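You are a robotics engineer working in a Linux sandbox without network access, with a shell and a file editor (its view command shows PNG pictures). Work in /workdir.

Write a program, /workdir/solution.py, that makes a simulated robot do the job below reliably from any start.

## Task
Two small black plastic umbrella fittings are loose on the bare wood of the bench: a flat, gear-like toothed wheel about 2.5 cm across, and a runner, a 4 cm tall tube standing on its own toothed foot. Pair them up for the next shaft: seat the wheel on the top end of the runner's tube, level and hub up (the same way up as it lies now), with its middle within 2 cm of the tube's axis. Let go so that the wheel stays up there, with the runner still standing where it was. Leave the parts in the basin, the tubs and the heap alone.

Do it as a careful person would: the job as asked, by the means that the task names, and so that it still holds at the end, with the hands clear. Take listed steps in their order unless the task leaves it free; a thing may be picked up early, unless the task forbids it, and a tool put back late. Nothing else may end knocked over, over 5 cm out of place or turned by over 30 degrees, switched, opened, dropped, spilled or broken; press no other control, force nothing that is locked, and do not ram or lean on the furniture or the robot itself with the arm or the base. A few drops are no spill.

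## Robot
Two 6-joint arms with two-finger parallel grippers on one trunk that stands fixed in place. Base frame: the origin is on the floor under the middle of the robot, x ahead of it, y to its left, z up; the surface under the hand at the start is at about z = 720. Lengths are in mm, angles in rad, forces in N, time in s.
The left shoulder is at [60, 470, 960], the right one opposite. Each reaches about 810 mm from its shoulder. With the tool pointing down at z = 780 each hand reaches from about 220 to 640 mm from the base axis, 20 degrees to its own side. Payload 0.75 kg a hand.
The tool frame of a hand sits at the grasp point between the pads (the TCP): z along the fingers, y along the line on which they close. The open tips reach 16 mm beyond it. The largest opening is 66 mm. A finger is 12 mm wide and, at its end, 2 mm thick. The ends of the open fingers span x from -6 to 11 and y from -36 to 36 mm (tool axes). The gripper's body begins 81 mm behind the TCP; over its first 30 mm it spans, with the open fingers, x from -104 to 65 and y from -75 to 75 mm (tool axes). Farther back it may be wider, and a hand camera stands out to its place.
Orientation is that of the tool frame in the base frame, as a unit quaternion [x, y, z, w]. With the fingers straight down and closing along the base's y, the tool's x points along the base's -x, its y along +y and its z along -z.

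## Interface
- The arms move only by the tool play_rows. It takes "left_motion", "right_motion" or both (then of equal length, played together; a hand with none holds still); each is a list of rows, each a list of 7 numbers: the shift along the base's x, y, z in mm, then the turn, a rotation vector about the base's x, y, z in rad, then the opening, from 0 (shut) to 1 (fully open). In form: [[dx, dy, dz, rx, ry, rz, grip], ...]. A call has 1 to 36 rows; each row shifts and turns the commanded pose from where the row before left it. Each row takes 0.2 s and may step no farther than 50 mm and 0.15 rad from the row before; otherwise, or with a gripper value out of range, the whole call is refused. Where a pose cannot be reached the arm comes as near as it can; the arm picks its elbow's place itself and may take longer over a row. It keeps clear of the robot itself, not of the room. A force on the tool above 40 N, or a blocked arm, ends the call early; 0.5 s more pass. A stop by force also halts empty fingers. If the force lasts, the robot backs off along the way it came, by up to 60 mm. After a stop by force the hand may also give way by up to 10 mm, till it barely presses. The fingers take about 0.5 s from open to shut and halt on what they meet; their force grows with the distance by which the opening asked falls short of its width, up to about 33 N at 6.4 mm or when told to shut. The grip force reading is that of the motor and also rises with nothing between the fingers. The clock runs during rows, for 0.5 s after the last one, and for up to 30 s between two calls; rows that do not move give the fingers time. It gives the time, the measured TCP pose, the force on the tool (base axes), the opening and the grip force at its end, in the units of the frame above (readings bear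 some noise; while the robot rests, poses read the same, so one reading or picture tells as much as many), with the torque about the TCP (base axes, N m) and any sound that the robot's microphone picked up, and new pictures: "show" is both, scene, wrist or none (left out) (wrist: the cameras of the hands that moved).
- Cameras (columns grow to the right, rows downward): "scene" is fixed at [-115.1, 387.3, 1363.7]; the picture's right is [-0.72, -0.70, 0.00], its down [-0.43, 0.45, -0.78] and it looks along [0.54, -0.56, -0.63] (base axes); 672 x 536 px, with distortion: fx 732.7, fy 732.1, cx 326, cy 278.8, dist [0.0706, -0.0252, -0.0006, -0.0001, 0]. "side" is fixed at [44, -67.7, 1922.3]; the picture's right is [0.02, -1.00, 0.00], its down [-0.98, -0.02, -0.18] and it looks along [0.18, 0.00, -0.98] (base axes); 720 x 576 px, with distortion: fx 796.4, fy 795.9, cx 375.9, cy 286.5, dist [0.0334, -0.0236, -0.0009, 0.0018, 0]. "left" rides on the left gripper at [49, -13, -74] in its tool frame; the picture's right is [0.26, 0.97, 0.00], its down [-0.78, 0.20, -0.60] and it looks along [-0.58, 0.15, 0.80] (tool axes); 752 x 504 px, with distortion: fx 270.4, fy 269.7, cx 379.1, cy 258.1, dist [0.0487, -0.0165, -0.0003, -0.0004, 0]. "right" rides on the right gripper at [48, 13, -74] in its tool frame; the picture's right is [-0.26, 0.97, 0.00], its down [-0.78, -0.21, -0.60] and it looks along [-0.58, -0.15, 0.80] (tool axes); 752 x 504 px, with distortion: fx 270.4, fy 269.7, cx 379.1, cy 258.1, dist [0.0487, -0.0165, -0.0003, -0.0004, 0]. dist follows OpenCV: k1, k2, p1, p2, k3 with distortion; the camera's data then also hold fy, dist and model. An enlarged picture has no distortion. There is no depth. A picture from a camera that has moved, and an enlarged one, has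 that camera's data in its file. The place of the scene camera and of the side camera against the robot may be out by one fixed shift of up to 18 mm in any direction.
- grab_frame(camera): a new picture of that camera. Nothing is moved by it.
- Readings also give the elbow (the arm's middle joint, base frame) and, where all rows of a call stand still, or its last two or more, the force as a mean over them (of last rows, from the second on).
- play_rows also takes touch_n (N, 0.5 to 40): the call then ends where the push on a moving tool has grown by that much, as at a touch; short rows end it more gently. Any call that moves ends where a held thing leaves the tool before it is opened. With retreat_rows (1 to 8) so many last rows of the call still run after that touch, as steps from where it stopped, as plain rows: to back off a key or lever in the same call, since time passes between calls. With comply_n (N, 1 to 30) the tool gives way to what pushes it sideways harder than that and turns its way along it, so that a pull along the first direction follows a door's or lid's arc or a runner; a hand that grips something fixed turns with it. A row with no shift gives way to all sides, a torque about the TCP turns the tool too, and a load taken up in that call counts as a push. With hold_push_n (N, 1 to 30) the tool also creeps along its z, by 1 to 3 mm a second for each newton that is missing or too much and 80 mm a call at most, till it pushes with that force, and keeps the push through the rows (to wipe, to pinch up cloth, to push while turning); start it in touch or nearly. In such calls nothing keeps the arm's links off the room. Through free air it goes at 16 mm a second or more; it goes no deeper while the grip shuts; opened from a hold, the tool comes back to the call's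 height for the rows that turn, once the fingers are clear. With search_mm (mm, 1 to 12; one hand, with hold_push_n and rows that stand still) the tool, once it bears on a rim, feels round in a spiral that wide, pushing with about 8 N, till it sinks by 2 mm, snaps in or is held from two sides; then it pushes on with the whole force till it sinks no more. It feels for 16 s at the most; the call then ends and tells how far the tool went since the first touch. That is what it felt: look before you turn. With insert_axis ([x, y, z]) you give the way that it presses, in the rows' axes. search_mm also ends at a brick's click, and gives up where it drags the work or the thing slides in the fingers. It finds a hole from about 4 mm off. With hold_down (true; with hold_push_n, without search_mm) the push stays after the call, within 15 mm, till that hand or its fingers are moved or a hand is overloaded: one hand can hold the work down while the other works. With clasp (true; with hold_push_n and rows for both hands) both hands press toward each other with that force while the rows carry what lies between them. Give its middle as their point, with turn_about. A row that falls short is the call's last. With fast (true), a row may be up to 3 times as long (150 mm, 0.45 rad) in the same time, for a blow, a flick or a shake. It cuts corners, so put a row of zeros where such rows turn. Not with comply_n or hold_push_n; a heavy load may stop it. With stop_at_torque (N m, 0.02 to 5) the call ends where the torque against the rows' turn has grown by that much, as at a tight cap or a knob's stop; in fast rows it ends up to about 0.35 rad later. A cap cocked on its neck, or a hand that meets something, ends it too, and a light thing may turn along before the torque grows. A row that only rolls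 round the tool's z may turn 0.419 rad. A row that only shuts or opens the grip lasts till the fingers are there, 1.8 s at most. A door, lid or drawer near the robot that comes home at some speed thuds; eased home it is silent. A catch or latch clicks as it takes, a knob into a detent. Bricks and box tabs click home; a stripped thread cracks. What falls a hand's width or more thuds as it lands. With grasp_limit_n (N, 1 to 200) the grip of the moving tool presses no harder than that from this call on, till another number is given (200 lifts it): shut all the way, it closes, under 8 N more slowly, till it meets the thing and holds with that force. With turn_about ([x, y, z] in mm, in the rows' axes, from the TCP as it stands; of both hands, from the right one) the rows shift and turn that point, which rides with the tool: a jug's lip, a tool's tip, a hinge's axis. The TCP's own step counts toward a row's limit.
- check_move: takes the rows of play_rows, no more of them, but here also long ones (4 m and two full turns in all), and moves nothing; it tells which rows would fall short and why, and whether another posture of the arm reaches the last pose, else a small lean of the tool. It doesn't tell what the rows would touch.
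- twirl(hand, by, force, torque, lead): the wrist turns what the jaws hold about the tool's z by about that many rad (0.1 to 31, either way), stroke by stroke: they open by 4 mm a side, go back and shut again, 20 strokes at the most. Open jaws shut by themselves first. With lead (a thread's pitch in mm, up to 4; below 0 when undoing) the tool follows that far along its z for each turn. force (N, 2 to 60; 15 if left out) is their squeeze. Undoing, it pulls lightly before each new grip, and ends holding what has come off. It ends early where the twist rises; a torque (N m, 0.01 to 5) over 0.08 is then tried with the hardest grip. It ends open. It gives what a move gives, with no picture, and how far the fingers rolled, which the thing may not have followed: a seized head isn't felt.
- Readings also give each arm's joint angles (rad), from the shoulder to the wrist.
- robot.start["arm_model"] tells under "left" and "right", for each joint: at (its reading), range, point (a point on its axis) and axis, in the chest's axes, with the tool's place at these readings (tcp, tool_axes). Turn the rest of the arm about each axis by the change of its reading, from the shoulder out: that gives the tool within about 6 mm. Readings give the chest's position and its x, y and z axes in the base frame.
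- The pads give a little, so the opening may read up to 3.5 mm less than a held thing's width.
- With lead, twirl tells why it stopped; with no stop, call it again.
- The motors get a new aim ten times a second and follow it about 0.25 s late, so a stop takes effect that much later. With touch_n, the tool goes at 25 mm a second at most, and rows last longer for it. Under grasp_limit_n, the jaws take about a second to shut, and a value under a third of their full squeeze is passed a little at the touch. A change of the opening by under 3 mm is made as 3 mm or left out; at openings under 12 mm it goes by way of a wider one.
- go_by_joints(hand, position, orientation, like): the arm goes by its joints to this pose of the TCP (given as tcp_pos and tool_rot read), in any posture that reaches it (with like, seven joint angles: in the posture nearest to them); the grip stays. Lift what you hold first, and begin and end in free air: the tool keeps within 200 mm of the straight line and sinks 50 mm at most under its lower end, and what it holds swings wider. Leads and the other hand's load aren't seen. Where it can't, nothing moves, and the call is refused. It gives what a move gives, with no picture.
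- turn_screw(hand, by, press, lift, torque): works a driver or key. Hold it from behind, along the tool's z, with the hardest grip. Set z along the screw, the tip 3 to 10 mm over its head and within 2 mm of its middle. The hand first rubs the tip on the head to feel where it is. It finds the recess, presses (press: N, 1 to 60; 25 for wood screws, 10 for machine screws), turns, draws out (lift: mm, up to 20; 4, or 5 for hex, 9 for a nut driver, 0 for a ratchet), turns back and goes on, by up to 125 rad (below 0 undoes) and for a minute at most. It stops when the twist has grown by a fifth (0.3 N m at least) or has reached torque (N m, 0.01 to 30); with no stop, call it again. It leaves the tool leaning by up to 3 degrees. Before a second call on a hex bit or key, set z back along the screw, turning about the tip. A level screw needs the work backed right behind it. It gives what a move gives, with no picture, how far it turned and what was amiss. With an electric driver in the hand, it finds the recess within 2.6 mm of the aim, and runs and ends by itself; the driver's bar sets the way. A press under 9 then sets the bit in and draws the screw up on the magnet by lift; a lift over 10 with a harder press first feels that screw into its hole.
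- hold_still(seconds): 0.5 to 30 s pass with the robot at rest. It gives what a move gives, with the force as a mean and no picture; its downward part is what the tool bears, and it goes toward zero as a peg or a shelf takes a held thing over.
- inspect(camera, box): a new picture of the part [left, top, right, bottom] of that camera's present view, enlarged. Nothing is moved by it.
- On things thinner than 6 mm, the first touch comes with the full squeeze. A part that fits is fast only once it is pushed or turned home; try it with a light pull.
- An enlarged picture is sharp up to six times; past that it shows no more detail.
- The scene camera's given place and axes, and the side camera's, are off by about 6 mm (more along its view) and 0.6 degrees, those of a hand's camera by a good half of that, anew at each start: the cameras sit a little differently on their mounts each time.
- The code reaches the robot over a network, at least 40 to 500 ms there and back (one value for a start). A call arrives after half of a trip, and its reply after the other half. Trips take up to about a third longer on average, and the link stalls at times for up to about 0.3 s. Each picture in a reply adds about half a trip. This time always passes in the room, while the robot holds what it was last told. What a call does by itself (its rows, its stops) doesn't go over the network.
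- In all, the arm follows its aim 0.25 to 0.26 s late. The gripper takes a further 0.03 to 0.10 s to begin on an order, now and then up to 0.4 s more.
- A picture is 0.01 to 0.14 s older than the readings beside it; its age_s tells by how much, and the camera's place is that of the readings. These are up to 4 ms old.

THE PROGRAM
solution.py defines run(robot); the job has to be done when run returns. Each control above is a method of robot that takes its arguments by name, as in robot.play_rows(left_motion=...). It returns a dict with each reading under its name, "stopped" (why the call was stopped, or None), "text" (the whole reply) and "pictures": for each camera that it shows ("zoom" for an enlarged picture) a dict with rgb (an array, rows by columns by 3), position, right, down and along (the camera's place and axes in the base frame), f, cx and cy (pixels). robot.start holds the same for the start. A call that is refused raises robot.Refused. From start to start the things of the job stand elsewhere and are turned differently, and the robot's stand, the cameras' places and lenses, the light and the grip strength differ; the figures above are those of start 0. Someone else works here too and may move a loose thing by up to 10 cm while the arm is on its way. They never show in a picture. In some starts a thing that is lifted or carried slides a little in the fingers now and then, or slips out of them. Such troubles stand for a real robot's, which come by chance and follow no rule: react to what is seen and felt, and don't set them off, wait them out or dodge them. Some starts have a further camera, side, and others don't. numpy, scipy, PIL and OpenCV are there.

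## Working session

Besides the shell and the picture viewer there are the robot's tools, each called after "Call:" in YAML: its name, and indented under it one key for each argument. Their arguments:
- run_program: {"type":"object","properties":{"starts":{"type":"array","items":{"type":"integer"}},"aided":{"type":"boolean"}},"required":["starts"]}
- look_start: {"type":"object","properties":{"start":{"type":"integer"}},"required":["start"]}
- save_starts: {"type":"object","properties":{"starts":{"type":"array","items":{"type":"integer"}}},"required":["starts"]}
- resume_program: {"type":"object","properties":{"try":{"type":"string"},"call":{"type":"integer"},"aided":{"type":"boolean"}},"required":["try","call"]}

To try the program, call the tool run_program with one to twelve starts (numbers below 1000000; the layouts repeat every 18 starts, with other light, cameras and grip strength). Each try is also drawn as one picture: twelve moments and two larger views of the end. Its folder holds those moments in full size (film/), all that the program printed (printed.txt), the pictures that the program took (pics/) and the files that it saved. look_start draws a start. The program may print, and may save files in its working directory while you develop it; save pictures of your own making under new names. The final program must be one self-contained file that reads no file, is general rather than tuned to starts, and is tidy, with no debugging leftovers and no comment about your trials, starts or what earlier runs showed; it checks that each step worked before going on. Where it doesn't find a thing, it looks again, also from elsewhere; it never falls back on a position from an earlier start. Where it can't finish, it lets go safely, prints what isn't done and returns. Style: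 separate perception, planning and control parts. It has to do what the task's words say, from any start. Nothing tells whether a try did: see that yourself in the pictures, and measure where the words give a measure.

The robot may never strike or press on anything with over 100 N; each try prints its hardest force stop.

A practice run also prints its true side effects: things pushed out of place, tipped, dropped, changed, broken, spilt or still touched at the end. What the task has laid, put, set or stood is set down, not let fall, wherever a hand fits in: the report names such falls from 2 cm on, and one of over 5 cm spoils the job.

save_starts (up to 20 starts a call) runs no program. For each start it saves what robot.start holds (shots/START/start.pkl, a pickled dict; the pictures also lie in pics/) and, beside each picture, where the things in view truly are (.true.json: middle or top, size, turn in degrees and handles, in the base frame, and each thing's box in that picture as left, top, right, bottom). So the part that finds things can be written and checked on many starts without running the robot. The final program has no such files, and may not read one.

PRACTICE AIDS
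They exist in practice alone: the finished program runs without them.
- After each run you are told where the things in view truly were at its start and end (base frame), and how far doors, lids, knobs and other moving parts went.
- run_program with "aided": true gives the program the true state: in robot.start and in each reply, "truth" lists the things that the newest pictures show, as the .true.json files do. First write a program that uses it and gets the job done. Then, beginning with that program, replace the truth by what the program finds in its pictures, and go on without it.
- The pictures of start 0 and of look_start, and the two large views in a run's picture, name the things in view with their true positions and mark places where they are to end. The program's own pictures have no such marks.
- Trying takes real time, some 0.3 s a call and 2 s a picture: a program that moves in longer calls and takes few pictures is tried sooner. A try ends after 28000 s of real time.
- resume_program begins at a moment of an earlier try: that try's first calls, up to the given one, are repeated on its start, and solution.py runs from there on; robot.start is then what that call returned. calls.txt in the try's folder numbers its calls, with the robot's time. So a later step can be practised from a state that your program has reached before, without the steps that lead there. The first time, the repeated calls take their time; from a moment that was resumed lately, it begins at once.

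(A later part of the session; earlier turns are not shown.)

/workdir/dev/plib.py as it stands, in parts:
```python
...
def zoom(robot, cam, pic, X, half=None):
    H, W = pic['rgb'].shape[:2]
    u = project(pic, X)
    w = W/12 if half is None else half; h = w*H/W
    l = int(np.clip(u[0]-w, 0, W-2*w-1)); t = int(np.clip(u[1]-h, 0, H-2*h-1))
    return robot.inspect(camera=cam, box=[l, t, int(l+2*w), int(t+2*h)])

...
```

View /workdir/dev/a.png

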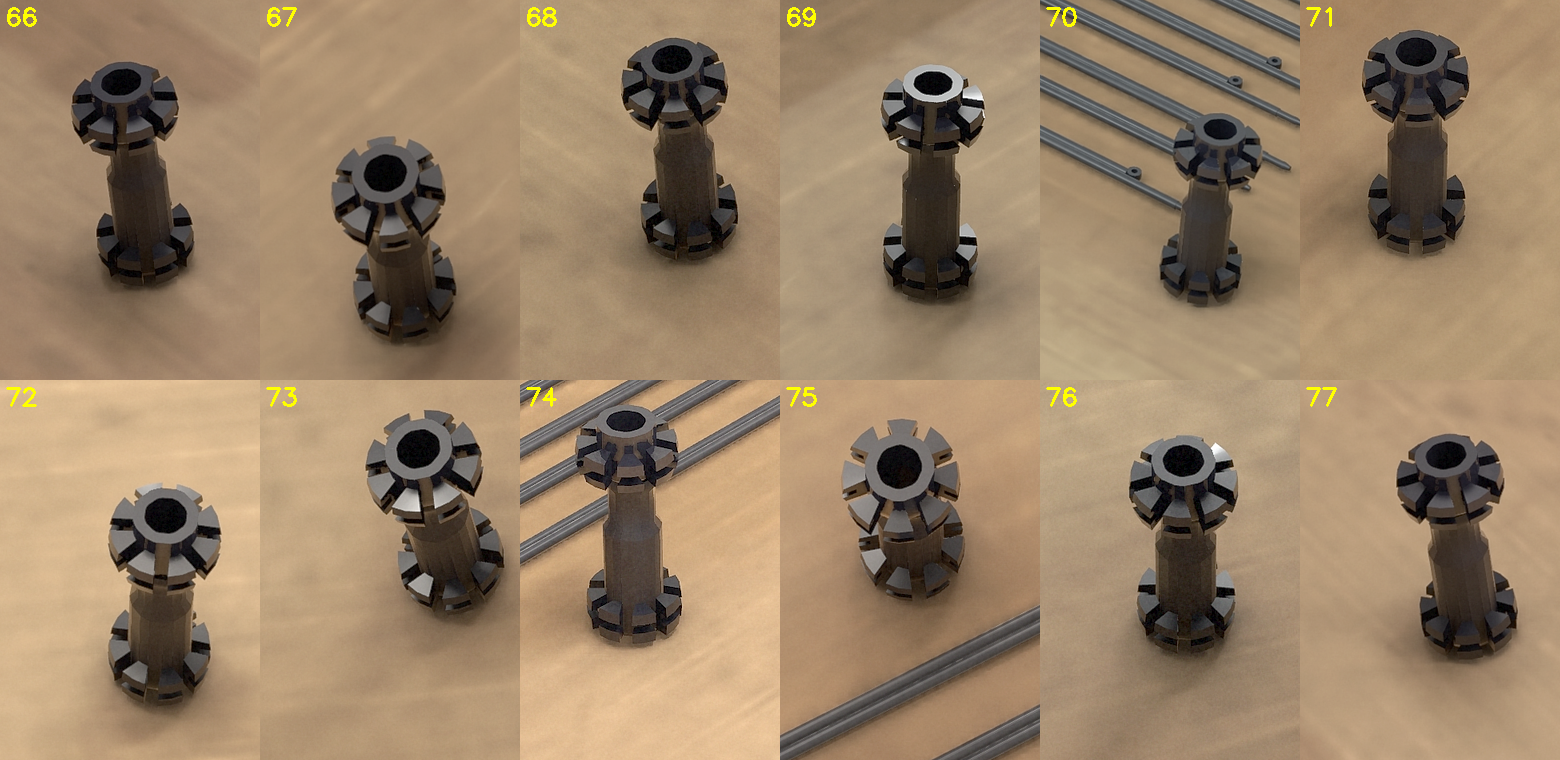

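View /workdir/dev/b.png

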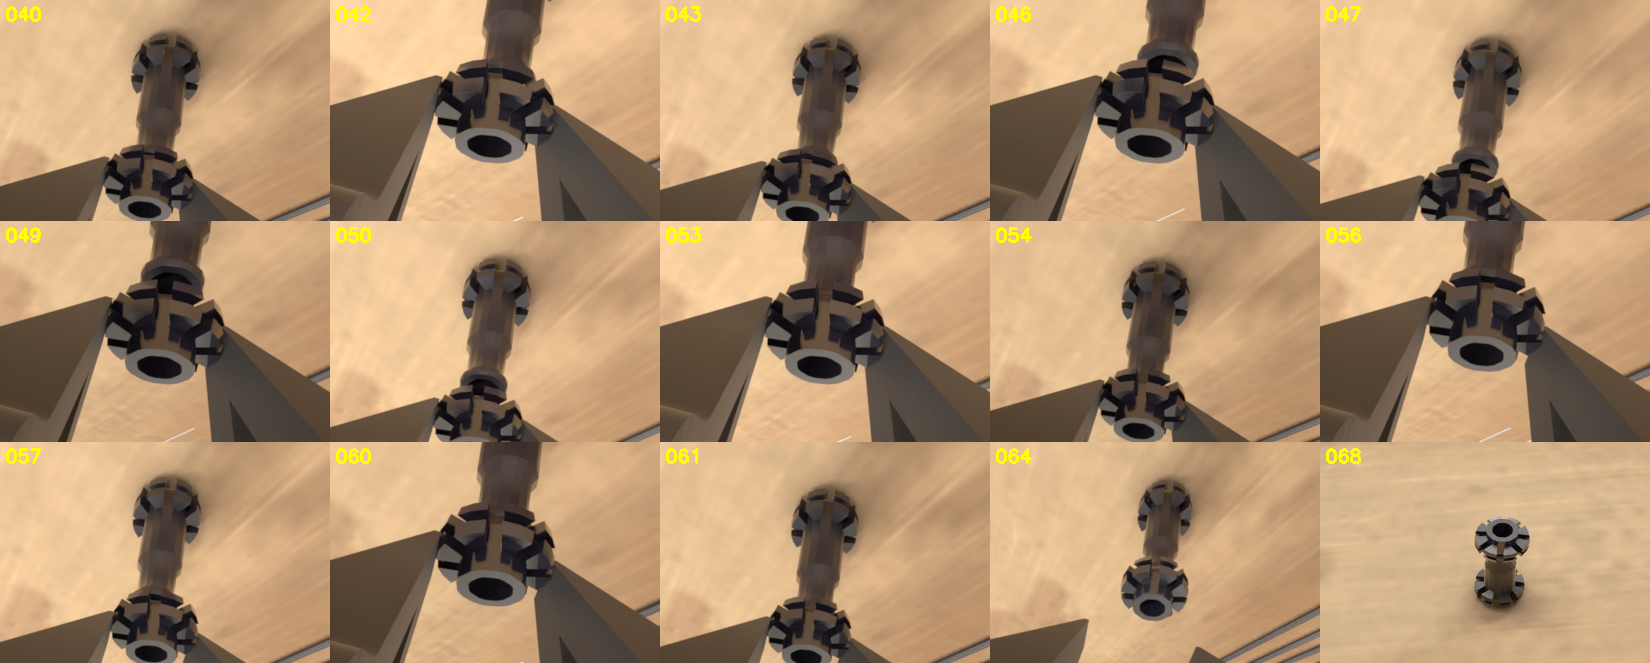

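Call:
run_program:
  starts: [78,79,80,81,82,83]

```text
start 78: the program ran to its end; ended at 89 s after 62 calls; force stops 0; side effects: none; picture: runs/028_start78/film.png
truly, at the start (base frame, mm): fallen notch middle [456.0, 98.0, 726.0], turned -104.0 degrees; upright runner in the heap middle [472.0, 37.0, 742.0], turned 146.0 degrees; umbrella rib middle [575.0, 133.0, 721.0], turned -90.0 degrees; stretcher middle [578.0, -11.0, 721.0], turned to 0.0 degrees (shut 0.0, open 165.0); umbrella rib middle [593.0, 129.0, 721.0], turned -90.0 degrees; stretcher middle [596.0, -15.0, 721.0], turned to 0.0 degrees (shut 0.0, open 165.0); umbrella rib middle [609.0, 125.0, 721.0], turned -90.0 degrees; stretcher middle [612.0, -19.0, 721.0], turned to 0.0 degrees (shut 0.0, open 165.0); umbrella rib middle [627.0, 133.0, 721.0], turned -90.0 degrees; stretcher middle [630.0, -11.0, 721.0], turned to 0.0 degrees (shut 0.0, open 165.0); umbrella rib middle [643.0, 129.0, 721.0], turned -90.0 degrees; stretcher middle [646.0, -15.0, 721.0], turned to 0.0 degrees (shut 0.0, open 165.0); umbrella rib middle [661.0, 125.0, 721.0], turned -90.0 degrees; stretcher middle [664.0, -19.0, 721.0], turned to 0.0 degrees (shut 0.0, open 165.0); umbrella rib middle [677.0, 133.0, 721.0], turned -90.0 degrees; stretcher middle [680.0, -11.0, 721.0], turned to 0.0 degrees (shut 0.0, open 165.0)
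truly, at the end (base frame, mm): fallen notch middle [471.0, 37.0, 770.0], turned -144.0 degrees; upright runner in the heap middle [472.0, 37.0, 742.0], turned 146.0 degrees; spare end of the tie wire of the set middle [356.0, 452.0, 721.0], turned -175.0 degrees; spare end of the tie wire of the set middle [339.0, 450.0, 721.0], turned to -0.0 degrees (shut -130.0, open 130.0); handle of the blue end nippers middle [604.0, -443.0, 725.0], turned to 15.0 degrees (shut 0.0, open 15.0); blue end nippers middle [622.0, -450.0, 725.0], turned -118.0 degrees; threaded umbrella rib middle [358.0, 719.0, 722.0], turned 95.0 degrees; threaded umbrella rib middle [353.0, 719.0, 722.0], turned 95.0 degrees; threaded umbrella rib middle [363.0, 720.0, 722.0], turned 95.0 degrees; threaded umbrella rib middle [368.0, 720.0, 722.0], turned 95.0 degrees; threaded umbrella rib middle [373.0, 721.0, 722.0], turned 95.0 degrees; threaded umbrella rib middle [377.0, 721.0, 722.0], turned 95.0 degrees; threaded umbrella rib middle [382.0, 721.0, 722.0], turned 95.0 degrees; threaded umbrella rib middle [387.0, 722.0, 722.0], turned 95.0 degrees; spare end of the long tie wire middle [595.0, -196.0, 720.0], turned to -0.0 degrees (shut -130.0, open 130.0); umbrella rib middle [575.0, 133.0, 721.0], turned -90.0 degrees
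truly, parts that move: stretcher turns from 0 (shut) to 165 (open) degrees: 0 at the start, 0 to 0 on the way, 0 at the end; stretcher turns from 0 (shut) to 165 (open) degrees: 0 at the start, 0 to 0 on the way, 0 at the end; stretcher turns from 0 (shut) to 165 (open) degrees: 0 at the start, 0 to 0 on the way, 0 at the end; stretcher turns from 0 (shut) to 165 (open) degrees: 0 at the start, 0 to 0 on the way, 0 at the end; stretcher turns from 0 (shut) to 165 (open) degrees: 0 at the start, 0 to 0 on the way, 0 at the end; stretcher turns from 0 (shut) to 165 (open) degrees: 0 at the start, 0 to 0 on the way, 0 at the end; stretcher turns from 0 (shut) to 165 (open) degrees: 0 at the start, 0 to 0 on the way, 0 at the end; handle of the blue end nippers turns from 0 (shut) to 15 (open) degrees: 15 at the start, 15 to 15 on the way, 15 at the end
Trying again: the wheel isn't where it was.
The wheel is seated on the runner.

start 79: the program ran to its end; ended at 51 s after 41 calls; force stops 0; side effects: none; picture: runs/028_start79/film.png
truly, at the start (base frame, mm): fallen notch middle [338.0, 82.0, 726.0], turned -60.0 degrees; upright runner in the heap middle [411.0, -251.0, 742.0], turned -64.0 degrees; umbrella rib middle [475.0, 34.0, 721.0], turned -90.0 degrees; umbrella rib middle [493.0, 30.0, 721.0], turned -90.0 degrees; umbrella rib middle [509.0, 26.0, 721.0], turned -90.0 degrees; umbrella rib middle [527.0, 34.0, 721.0], turned -90.0 degrees; umbrella rib middle [543.0, 30.0, 721.0], turned -90.0 degrees; umbrella rib middle [561.0, 26.0, 721.0], turned -90.0 degrees; umbrella rib middle [577.0, 34.0, 721.0], turned -90.0 degrees; umbrella rib middle [595.0, 30.0, 721.0], turned -90.0 degrees; stretcher middle [478.0, -111.0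, 721.0], turned to 0.0 degrees (shut 0.0, open 165.0); stretcher middle [496.0, -115.0, 721.0], turned to 0.0 degrees (shut 0.0, open 165.0); stretcher middle [512.0, -119.0, 721.0], turned to 0.0 degrees (shut 0.0, open 165.0); stretcher middle [530.0, -111.0, 721.0], turned to 0.0 degrees (shut 0.0, open 165.0); handle of the blue end nippers middle [504.0, -543.0, 725.0], turned to 15.0 degrees (shut 0.0, open 15.0); shaft with a handle middle [638.0, 0.0, 728.0], turned -177.0 degrees
truly, at the end (base frame, mm): fallen notch middle [410.0, -251.0, 770.0], turned -151.0 degrees; upright runner in the heap middle [411.0, -251.0, 742.0], turned -64.0 degrees; spare end of the tie wire of the set middle [369.0, 361.0, 721.0], turned to -0.0 degrees (shut -130.0, open 130.0); spare end of the tie wire of the set middle [352.0, 360.0, 721.0], turned 5.0 degrees; spare end of the long tie wire middle [476.0, -314.0, 720.0], turned 91.0 degrees; spare end of the tie wire of the set middle [256.0, 352.0, 721.0], turned -175.0 degrees; spare end of the long tie wire middle [475.0, -296.0, 720.0], turned to -0.0 degrees (shut -130.0, open 130.0); spare end of the tie wire of the set middle [239.0, 350.0, 721.0], turned to -0.0 degrees (shut -130.0, open 130.0); spare end of the long tie wire middle [495.0, -296.0, 720.0], turned to -0.0 degrees (shut -130.0, open 130.0); spare end of the long tie wire middle [475.0, -279.0, 720.0], turned to 0.0 degrees (shut -130.0, open 130.0); handle of the blue end nippers middle [504.0, -543.0, 725.0], turned to 15.0 degrees (shut 0.0, open 15.0); spare end of the long tie wire middle [495.0, -279.0, 720.0], turned to 0.0 degrees (shut -130.0, open 130.0); spare end of the long tie wire middle [515.0, -296.0, 720.0], turned to -0.0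 degrees (shut -130.0, open 130.0); spare end of the long tie wire middle [515.0, -279.0, 720.0], turned to 0.0 degrees (shut -130.0, open 130.0); blue end nippers middle [522.0, -550.0, 725.0], turned -118.0 degrees; threaded umbrella rib middle [287.0, 622.0, 722.0], turned 95.0 degrees
truly, parts that move: stretcher turns from 0 (shut) to 165 (open) degrees: 0 at the start, 0 to 0 on the way, 0 at the end; stretcher turns from 0 (shut) to 165 (open) degrees: 0 at the start, 0 to 0 on the way, 0 at the end; stretcher turns from 0 (shut) to 165 (open) degrees: 0 at the start, 0 to 0 on the way, 0 at the end; stretcher turns from 0 (shut) to 165 (open) degrees: 0 at the start, 0 to 0 on the way, 0 at the end; handle of the blue end nippers turns from 0 (shut) to 15 (open) degrees: 15 at the start, 15 to 15 on the way, 15 at the end; stretcher turns from 0 (shut) to 165 (open) degrees: 0 at the start, 0 to 0 on the way, 0 at the end; spare end of the tie wire of the set turns from -130 (shut) to 130 (open) degrees: -0 at the start, -0 to -0 on the way, -0 at the end; spare end of the tie wire of the set turns from -130 (shut) to 130 (open) degrees: -0 at the start, -0 to -0 on the way, -0 at the end
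The wheel is seated on the runner.

start 80: the program ran to its end; ended at 65 s after 44 calls; force stops 0; side effects: none; picture: runs/028_start80/film.png
truly, at the start (base frame, mm): fallen notch middle [404.0, 48.0, 726.0], turned -80.0 degrees; upright runner in the heap middle [351.0, -42.0, 742.0], turned 74.0 degrees; stretcher middle [528.0, -111.0, 721.0], turned to 0.0 degrees (shut 0.0, open 165.0); stretcher middle [546.0, -115.0, 721.0], turned to 0.0 degrees (shut 0.0, open 165.0); stretcher middle [562.0, -119.0, 721.0], turned to 0.0 degrees (shut 0.0, open 165.0); stretcher middle [580.0, -111.0, 721.0], turned to 0.0 degrees (shut 0.0, open 165.0); spare end of the tie wire of the set middle [273.0, 349.0, 721.0], turned to -0.0 degrees (shut -130.0, open 130.0); stretcher middle [596.0, -115.0, 721.0], turned to 0.0 degrees (shut 0.0, open 165.0); stretcher middle [614.0, -119.0, 721.0], turned to 0.0 degrees (shut 0.0, open 165.0); umbrella rib middle [525.0, 33.0, 721.0], turned -90.0 degrees; umbrella rib middle [543.0, 29.0, 721.0], turned -90.0 degrees; stretcher middle [630.0, -111.0, 721.0], turned to 0.0 degrees (shut 0.0, open 165.0); umbrella rib middle [559.0, 25.0, 721.0], turned -90.0 degrees; stretcher middle [648.0, -115.0, 721.0], turned to 0.0 degrees (shut 0.0, open 165.0); umbrella rib middle [577.0, 33.0, 721.0], turned -90.0 degrees; umbrella rib middle [593.0, 29.0, 721.0], turned -90.0 degrees
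truly, at the end (base frame, mm): fallen notch middle [350.0, -43.0, 770.0], turned -58.0 degrees; upright runner in the heap middle [351.0, -42.0, 742.0], turned 74.0 degrees; threaded umbrella rib middle [337.0, 622.0, 722.0], turned 95.0 degrees; threaded umbrella rib middle [332.0, 621.0, 722.0], turned 95.0 degrees; threaded umbrella rib middle [327.0, 621.0, 722.0], turned 95.0 degrees; threaded umbrella rib middle [323.0, 621.0, 722.0], turned 95.0 degrees; threaded umbrella rib middle [318.0, 620.0, 722.0], turned 95.0 degrees; threaded umbrella rib middle [313.0, 620.0, 722.0], turned 95.0 degrees; threaded umbrella rib middle [308.0, 619.0, 722.0], turned 95.0 degrees; threaded umbrella rib middle [303.0, 619.0, 722.0], turned 95.0 degrees; handle of the blue end nippers middle [554.0, -543.0, 725.0], turned to 15.0 degrees (shut 0.0, open 15.0); blue end nippers middle [572.0, -550.0, 725.0], turned -118.0 degrees; green tub middle [720.0, -490.0, 753.0], turned -90.0 degrees; stretcher middle [528.0, -111.0, 721.0], turned to 0.0 degrees (shut 0.0, open 165.0); stretcher middle [546.0, -115.0, 721.0], turned to 0.0 degrees (shut 0.0, open 165.0); stretcher middle [562.0, -119.0, 721.0], turned to 0.0 degrees (shut 0.0, open 165.0)
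truly, parts that move: stretcher turns from 0 (shut) to 165 (open) degrees: 0 at the start, 0 to 0 on the way, 0 at the end; stretcher turns from 0 (shut) to 165 (open) degrees: 0 at the start, 0 to 0 on the way, 0 at the end; stretcher turns from 0 (shut) to 165 (open) degrees: 0 at the start, 0 to 0 on the way, 0 at the end; stretcher turns from 0 (shut) to 165 (open) degrees: 0 at the start, 0 to 0 on the way, 0 at the end; spare end of the tie wire of the set turns from -130 (shut) to 130 (open) degrees: -0 at the start, -0 to -0 on the way, -0 at the end; stretcher turns from 0 (shut) to 165 (open) degrees: 0 at the start, 0 to 0 on the way, 0 at the end; stretcher turns from 0 (shut) to 165 (open) degrees: 0 at the start, 0 to 0 on the way, 0 at the end; stretcher turns from 0 (shut) to 165 (open) degrees: 0 at the start, 0 to 0 on the way, 0 at the end
The wheel is seated on the runner.

start 81: the program ran to its end; ended at 94 s after 75 calls; force stops 0; side effects: none; picture: runs/028_start81/film.png
truly, at the start (base frame, mm): fallen notch middle [526.0, 190.0, 726.0], turned -74.0 degrees; upright runner in the heap middle [553.0, -185.0, 742.0], turned 164.0 degrees; umbrella rib middle [575.0, 84.0, 721.0], turned -90.0 degrees; umbrella rib middle [593.0, 80.0, 721.0], turned -90.0 degrees; spare end of the long tie wire middle [575.0, -229.0, 720.0], turned to 0.0 degrees (shut -130.0, open 130.0); umbrella rib middle [609.0, 76.0, 721.0], turned -90.0 degrees; stretcher middle [578.0, -61.0, 721.0], turned to 0.0 degrees (shut 0.0, open 165.0); umbrella rib middle [627.0, 84.0, 721.0], turned -90.0 degrees; stretcher middle [596.0, -65.0, 721.0], turned to 0.0 degrees (shut 0.0, open 165.0); stretcher middle [612.0, -69.0,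 721.0], turned to 0.0 degrees (shut 0.0, open 165.0); umbrella rib middle [643.0, 80.0, 721.0], turned -90.0 degrees; spare end of the tie wire of the set middle [356.0, 402.0, 721.0], turned -175.0 degrees; spare end of the tie wire of the set middle [339.0, 400.0, 721.0], turned to -0.0 degrees (shut -130.0, open 130.0); spare end of the tie wire of the set middle [323.0, 399.0, 721.0], turned to -0.0 degrees (shut -130.0, open 130.0); stretcher middle [630.0, -61.0, 721.0], turned to 0.0 degrees (shut 0.0, open 165.0); umbrella rib middle [661.0, 76.0, 721.0], turned -90.0 degrees
truly, at the end (base frame, mm): fallen notch middle [554.0, -184.0, 770.0], turned -164.0 degrees; upright runner in the heap middle [553.0, -185.0, 742.0], turned 164.0 degrees; handle of the blue end nippers middle [604.0, -493.0, 725.0], turned to 15.0 degrees (shut 0.0, open 15.0); threaded umbrella rib middle [358.0, 669.0, 722.0], turned 95.0 degrees; threaded umbrella rib middle [363.0, 670.0, 722.0], turned 95.0 degrees; threaded umbrella rib middle [353.0, 669.0, 722.0], turned 95.0 degrees; threaded umbrella rib middle [367.0, 670.0, 722.0], turned 95.0 degrees; threaded umbrella rib middle [372.0, 671.0, 722.0], turned 95.0 degrees; threaded umbrella rib middle [377.0, 671.0, 722.0], turned 95.0 degrees; threaded umbrella rib middle [382.0, 672.0, 722.0], turned 95.0 degrees; threaded umbrella rib middle [387.0, 672.0, 722.0], turned 95.0 degrees; blue end nippers middle [622.0, -500.0, 725.0], turned -118.0 degrees; spare end of the long tie wire middle [575.0, -229.0, 720.0], turned to 0.0 degrees (shut -130.0, open 130.0); green tub middle [770.0, -440.0, 753.0], turned -90.0 degrees
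truly, parts that move: spare end of the long tie wire turns from -130 (shut) to 130 (open) degrees: 0 at the start, 0 to 0 on the way, 0 at the end; stretcher turns from 0 (shut) to 165 (open) degrees: 0 at the start, 0 to 0 on the way, 0 at the end; stretcher turns from 0 (shut) to 165 (open) degrees: 0 at the start, 0 to 0 on the way, 0 at the end; stretcher turns from 0 (shut) to 165 (open) degrees: 0 at the start, 0 to 0 on the way, 0 at the end; spare end of the tie wire of the set turns from -130 (shut) to 130 (open) degrees: -0 at the start, -0 to -0 on the way, -0 at the end; spare end of the tie wire of the set turns from -130 (shut) to 130 (open) degrees: -0 at the start, -0 to -0 on the way, -0 at the end; stretcher turns from 0 (shut) to 165 (open) degrees: 0 at the start, 0 to 0 on the way, 0 at the end; stretcher turns from 0 (shut) to 165 (open) degrees: 0 at the start, 0 to 0 on the way, 0 at the end
The wheel is seated on the runner.

start 82: the program ran to its end; ended at 78 s after 72 calls; force stops 0; side effects: none; picture: runs/028_start82/film.png
truly, at the start (base frame, mm): fallen notch middle [338.0, 159.0, 726.0], turned -178.0 degrees; upright runner in the heap middle [336.0, -41.0, 742.0], turned -137.0 degrees; spare end of the tie wire of the set middle [419.0, 411.0, 721.0], turned to -0.0 degrees (shut -130.0, open 130.0); spare end of the tie wire of the set middle [402.0, 410.0, 721.0], turned 5.0 degrees; stretcher middle [528.0, -61.0, 721.0], turned to 0.0 degrees (shut 0.0, open 165.0); stretcher middle [546.0, -65.0, 721.0], turned to 0.0 degrees (shut 0.0, open 165.0); stretcher middle [562.0, -69.0, 721.0], turned to 0.0 degrees (shut 0.0, open 165.0); stretcher middle [580.0, -61.0, 721.0], turned to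 0.0 degrees (shut 0.0, open 165.0); stretcher middle [596.0, -65.0, 721.0], turned to 0.0 degrees (shut 0.0, open 165.0); umbrella handle middle [687.0, 341.0, 732.0], turned -177.0 degrees; stretcher middle [614.0, -69.0, 721.0], turned to 0.0 degrees (shut 0.0, open 165.0); stretcher middle [630.0, -61.0, 721.0], turned to 0.0 degrees (shut 0.0, open 165.0); umbrella rib middle [525.0, 84.0, 721.0], turned -90.0 degrees; umbrella rib middle [543.0, 80.0, 721.0], turned -90.0 degrees; stretcher middle [648.0, -65.0, 721.0], turned to 0.0 degrees (shut 0.0, open 165.0); umbrella rib middle [559.0, 76.0, 721.0], turned -90.0 degrees
truly, at the end (base frame, mm): fallen notch middle [336.0, -42.0, 770.0], turned -129.0 degrees; upright runner in the heap middle [336.0, -42.0, 742.0], turned -137.0 degrees; spare end of the tie wire of the set middle [402.0, 410.0, 721.0], turned 5.0 degrees; spare end of the tie wire of the set middle [419.0, 411.0, 721.0], turned to -0.0 degrees (shut -130.0, open 130.0); handle of the blue end nippers middle [554.0, -493.0, 725.0], turned to 15.0 degrees (shut 0.0, open 15.0); blue end nippers middle [572.0, -500.0, 725.0], turned -118.0 degrees; threaded umbrella rib middle [337.0, 672.0, 722.0], turned 95.0 degrees; threaded umbrella rib middle [332.0, 672.0, 722.0], turned 95.0 degrees; threaded umbrella rib middle [327.0, 671.0, 722.0], turned 95.0 degrees; threaded umbrella rib middle [322.0, 671.0, 722.0], turned 95.0 degrees; threaded umbrella rib middle [317.0, 670.0, 722.0], turned 95.0 degrees; threaded umbrella rib middle [313.0, 670.0, 722.0], turned 95.0 degrees; threaded umbrella rib middle [308.0, 669.0, 722.0], turned 95.0 degrees; threaded umbrella rib middle [303.0, 669.0, 722.0], turned 95.0 degrees; umbrella handle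 middle [687.0, 341.0, 732.0], turned -177.0 degrees; green tub middle [720.0, -440.0, 753.0], turned -90.0 degrees
truly, parts that move: spare end of the tie wire of the set turns from -130 (shut) to 130 (open) degrees: -0 at the start, -0 to -0 on the way, -0 at the end; stretcher turns from 0 (shut) to 165 (open) degrees: 0 at the start, 0 to 0 on the way, 0 at the end; stretcher turns from 0 (shut) to 165 (open) degrees: 0 at the start, 0 to 0 on the way, 0 at the end; stretcher turns from 0 (shut) to 165 (open) degrees: 0 at the start, 0 to 0 on the way, 0 at the end; stretcher turns from 0 (shut) to 165 (open) degrees: 0 at the start, 0 to 0 on the way, 0 at the end; stretcher turns from 0 (shut) to 165 (open) degrees: 0 at the start, 0 to 0 on the way, 0 at the end; stretcher turns from 0 (shut) to 165 (open) degrees: 0 at the start, 0 to 0 on the way, 0 at the end; stretcher turns from 0 (shut) to 165 (open) degrees: 0 at the start, 0 to 0 on the way, 0 at the end
The wheel is seated on the runner.

start 83: the program ran to its end; ended at 67 s after 42 calls; force stops 0; side effects: none; picture: runs/028_start83/film.png
truly, at the start (base frame, mm): fallen notch middle [340.0, 178.0, 726.0], turned -34.0 degrees; upright runner in the heap middle [283.0, -29.0, 742.0], turned 43.0 degrees; spare end of the tie wire of the set middle [306.0, 452.0, 721.0], turned -175.0 degrees; spare end of the tie wire of the set middle [289.0, 450.0, 721.0], turned to -0.0 degrees (shut -130.0, open 130.0); spare end of the tie wire of the set middle [273.0, 449.0, 721.0], turned to -0.0 degrees (shut -130.0, open 130.0); umbrella rib middle [525.0, 134.0, 721.0], turned -90.0 degrees; stretcher middle [528.0, -11.0, 721.0], turned to 0.0 degrees (shut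 0.0, open 165.0); umbrella rib middle [543.0, 130.0, 721.0], turned -90.0 degrees; stretcher middle [546.0, -15.0, 721.0], turned to 0.0 degrees (shut 0.0, open 165.0); umbrella rib middle [559.0, 126.0, 721.0], turned -90.0 degrees; umbrella rib middle [577.0, 134.0, 721.0], turned -90.0 degrees; stretcher middle [562.0, -19.0, 721.0], turned to 0.0 degrees (shut 0.0, open 165.0); umbrella rib middle [593.0, 130.0, 721.0], turned -90.0 degrees; stretcher middle [580.0, -11.0, 721.0], turned to 0.0 degrees (shut 0.0, open 165.0); umbrella rib middle [611.0, 126.0, 721.0], turned -90.0 degrees; stretcher middle [596.0, -15.0, 721.0], turned to 0.0 degrees (shut 0.0, open 165.0)
truly, at the end (base frame, mm): fallen notch middle [284.0, -29.0, 770.0], turned 159.0 degrees; upright runner in the heap middle [283.0, -29.0, 742.0], turned 43.0 degrees; spare end of the tie wire of the set middle [306.0, 452.0, 721.0], turned -175.0 degrees; spare end of the tie wire of the set middle [289.0, 450.0, 721.0], turned to -0.0 degrees (shut -130.0, open 130.0); spare end of the tie wire of the set middle [273.0, 449.0, 721.0], turned to -0.0 degrees (shut -130.0, open 130.0); handle of the blue end nippers middle [554.0, -443.0, 725.0], turned to 15.0 degrees (shut 0.0, open 15.0); blue end nippers middle [572.0, -450.0, 725.0], turned -118.0 degrees; umbrella handle middle [687.0, 391.0, 732.0], turned -177.0 degrees; threaded umbrella rib middle [337.0, 722.0, 722.0], turned 95.0 degrees; threaded umbrella rib middle [332.0, 722.0, 722.0], turned 95.0 degrees; threaded umbrella rib middle [327.0, 721.0, 722.0], turned 95.0 degrees; threaded umbrella rib middle [322.0, 721.0, 722.0], turned 95.0 degrees; threaded umbrella rib middle [317.0, 720.0, 722.0], turned 95.0 degrees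; threaded umbrella rib middle [313.0, 720.0, 722.0], turned 95.0 degrees; threaded umbrella rib middle [308.0, 719.0, 722.0], turned 95.0 degrees; threaded umbrella rib middle [303.0, 719.0, 722.0], turned 95.0 degrees
truly, parts that move: spare end of the tie wire of the set turns from -130 (shut) to 130 (open) degrees: -0 at the start, -0 to -0 on the way, -0 at the end; spare end of the tie wire of the set turns from -130 (shut) to 130 (open) degrees: -0 at the start, -0 to -0 on the way, -0 at the end; stretcher turns from 0 (shut) to 165 (open) degrees: 0 at the start, 0 to 0 on the way, 0 at the end; stretcher turns from 0 (shut) to 165 (open) degrees: 0 at the start, 0 to 0 on the way, 0 at the end; stretcher turns from 0 (shut) to 165 (open) degrees: 0 at the start, 0 to 0 on the way, 0 at the end; stretcher turns from 0 (shut) to 165 (open) degrees: 0 at the start, 0 to 0 on the way, 0 at the end; stretcher turns from 0 (shut) to 165 (open) degrees: 0 at the start, 0 to 0 on the way, 0 at the end; spare end of the tie wire of the set turns from -130 (shut) to 130 (open) degrees: -0 at the start, -0 to -0 on the way, -0 at the end
The wheel is seated on the runner.
```

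```bash
cd /workdir; python3 - <<'EOF'
import cv2,numpy as np,glob
ims=[]
for s in range(78,84):
    f=sorted(glob.glob(f'runs/028_start{s}/pics/*zoom.png'))[-1]
    im=cv2.imread(f); h,w=im.shape[:2]; im=cv2.resize(im[h//2-190:h//2+190,w//2-130:w//2+130],(200,292),interpolation=cv2.INTER_AREA)
    im=(255*(im/255.)**0.7).astype(np.uint8); cv2.putText(im,str(s),(5,25),0,0.8,(0,255,255),2); ims.append(im)
rows=[np.hstack(ims)]
for s,sel in ((78,range(0,16)),(81,range(2,50,3)),(82,range(2,50,3))):
    fs=sorted(glob.glob(f'runs/028_start{s}/pics/*zoom.png')); ims=[]
    for k in sel:
        f=fs[min(k,len(fs)-1)]
        im=cv2.resize(cv2.imread(f),(150,100),interpolation=cv2.INTER_AREA); im=(255*(im/255.)**0.7).astype(np.uint8); cv2.putText(im,f'{s}:'+f[-12:-9],(3,14),0,0.45,(0,255,255),1); ims.append(im)
    rows+= [np.hstack(ims[:8]),np.hstack(ims[8:16])]
cv2.imwrite('dev/a.png',np.vstack(rows))
EOF
md5sum solution.py runs/028_start83/solution.py runs/027_start66/solution.py
```

```text
4bf577475168ea1e1c01937270777289  solution.py
4bf577475168ea1e1c01937270777289  runs/028_start83/solution.py
4bf577475168ea1e1c01937270777289  runs/027_start66/solution.py
```

View /workdir/dev/a.png

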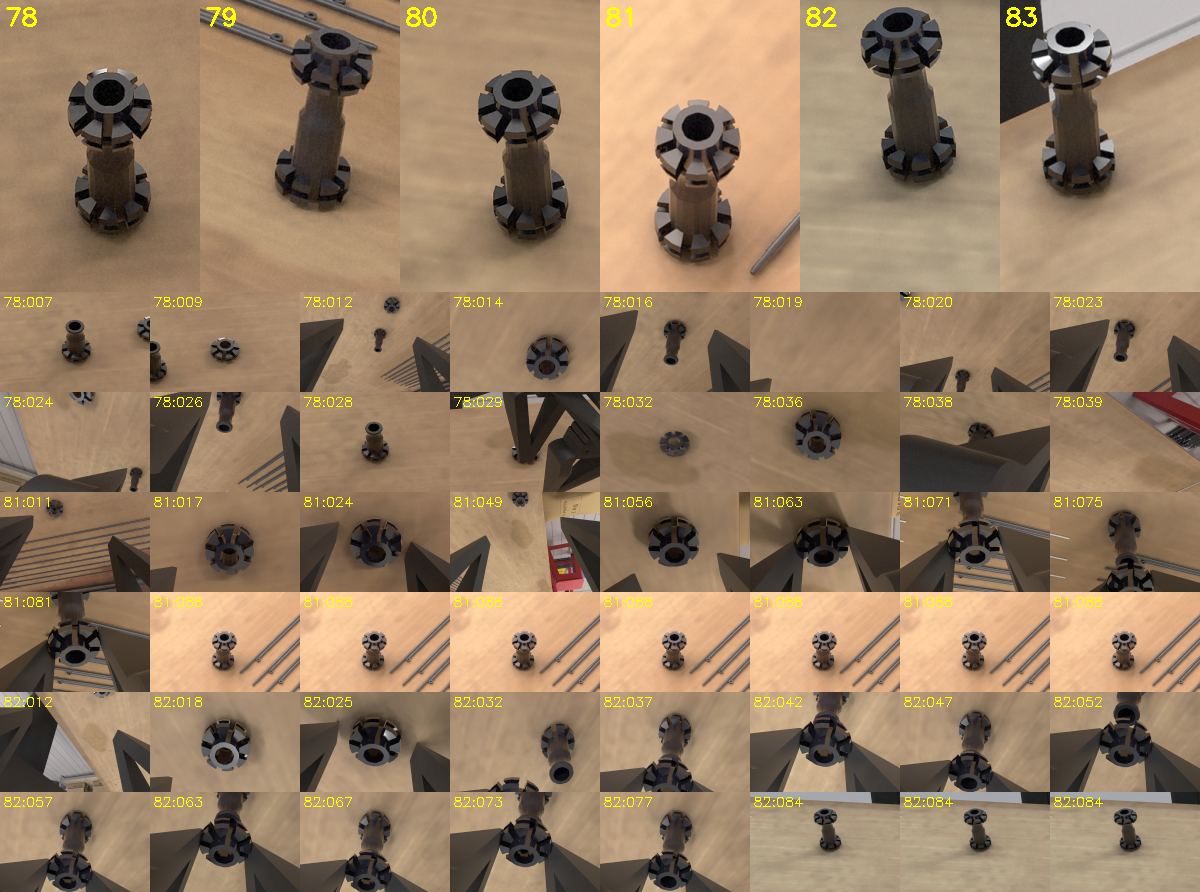

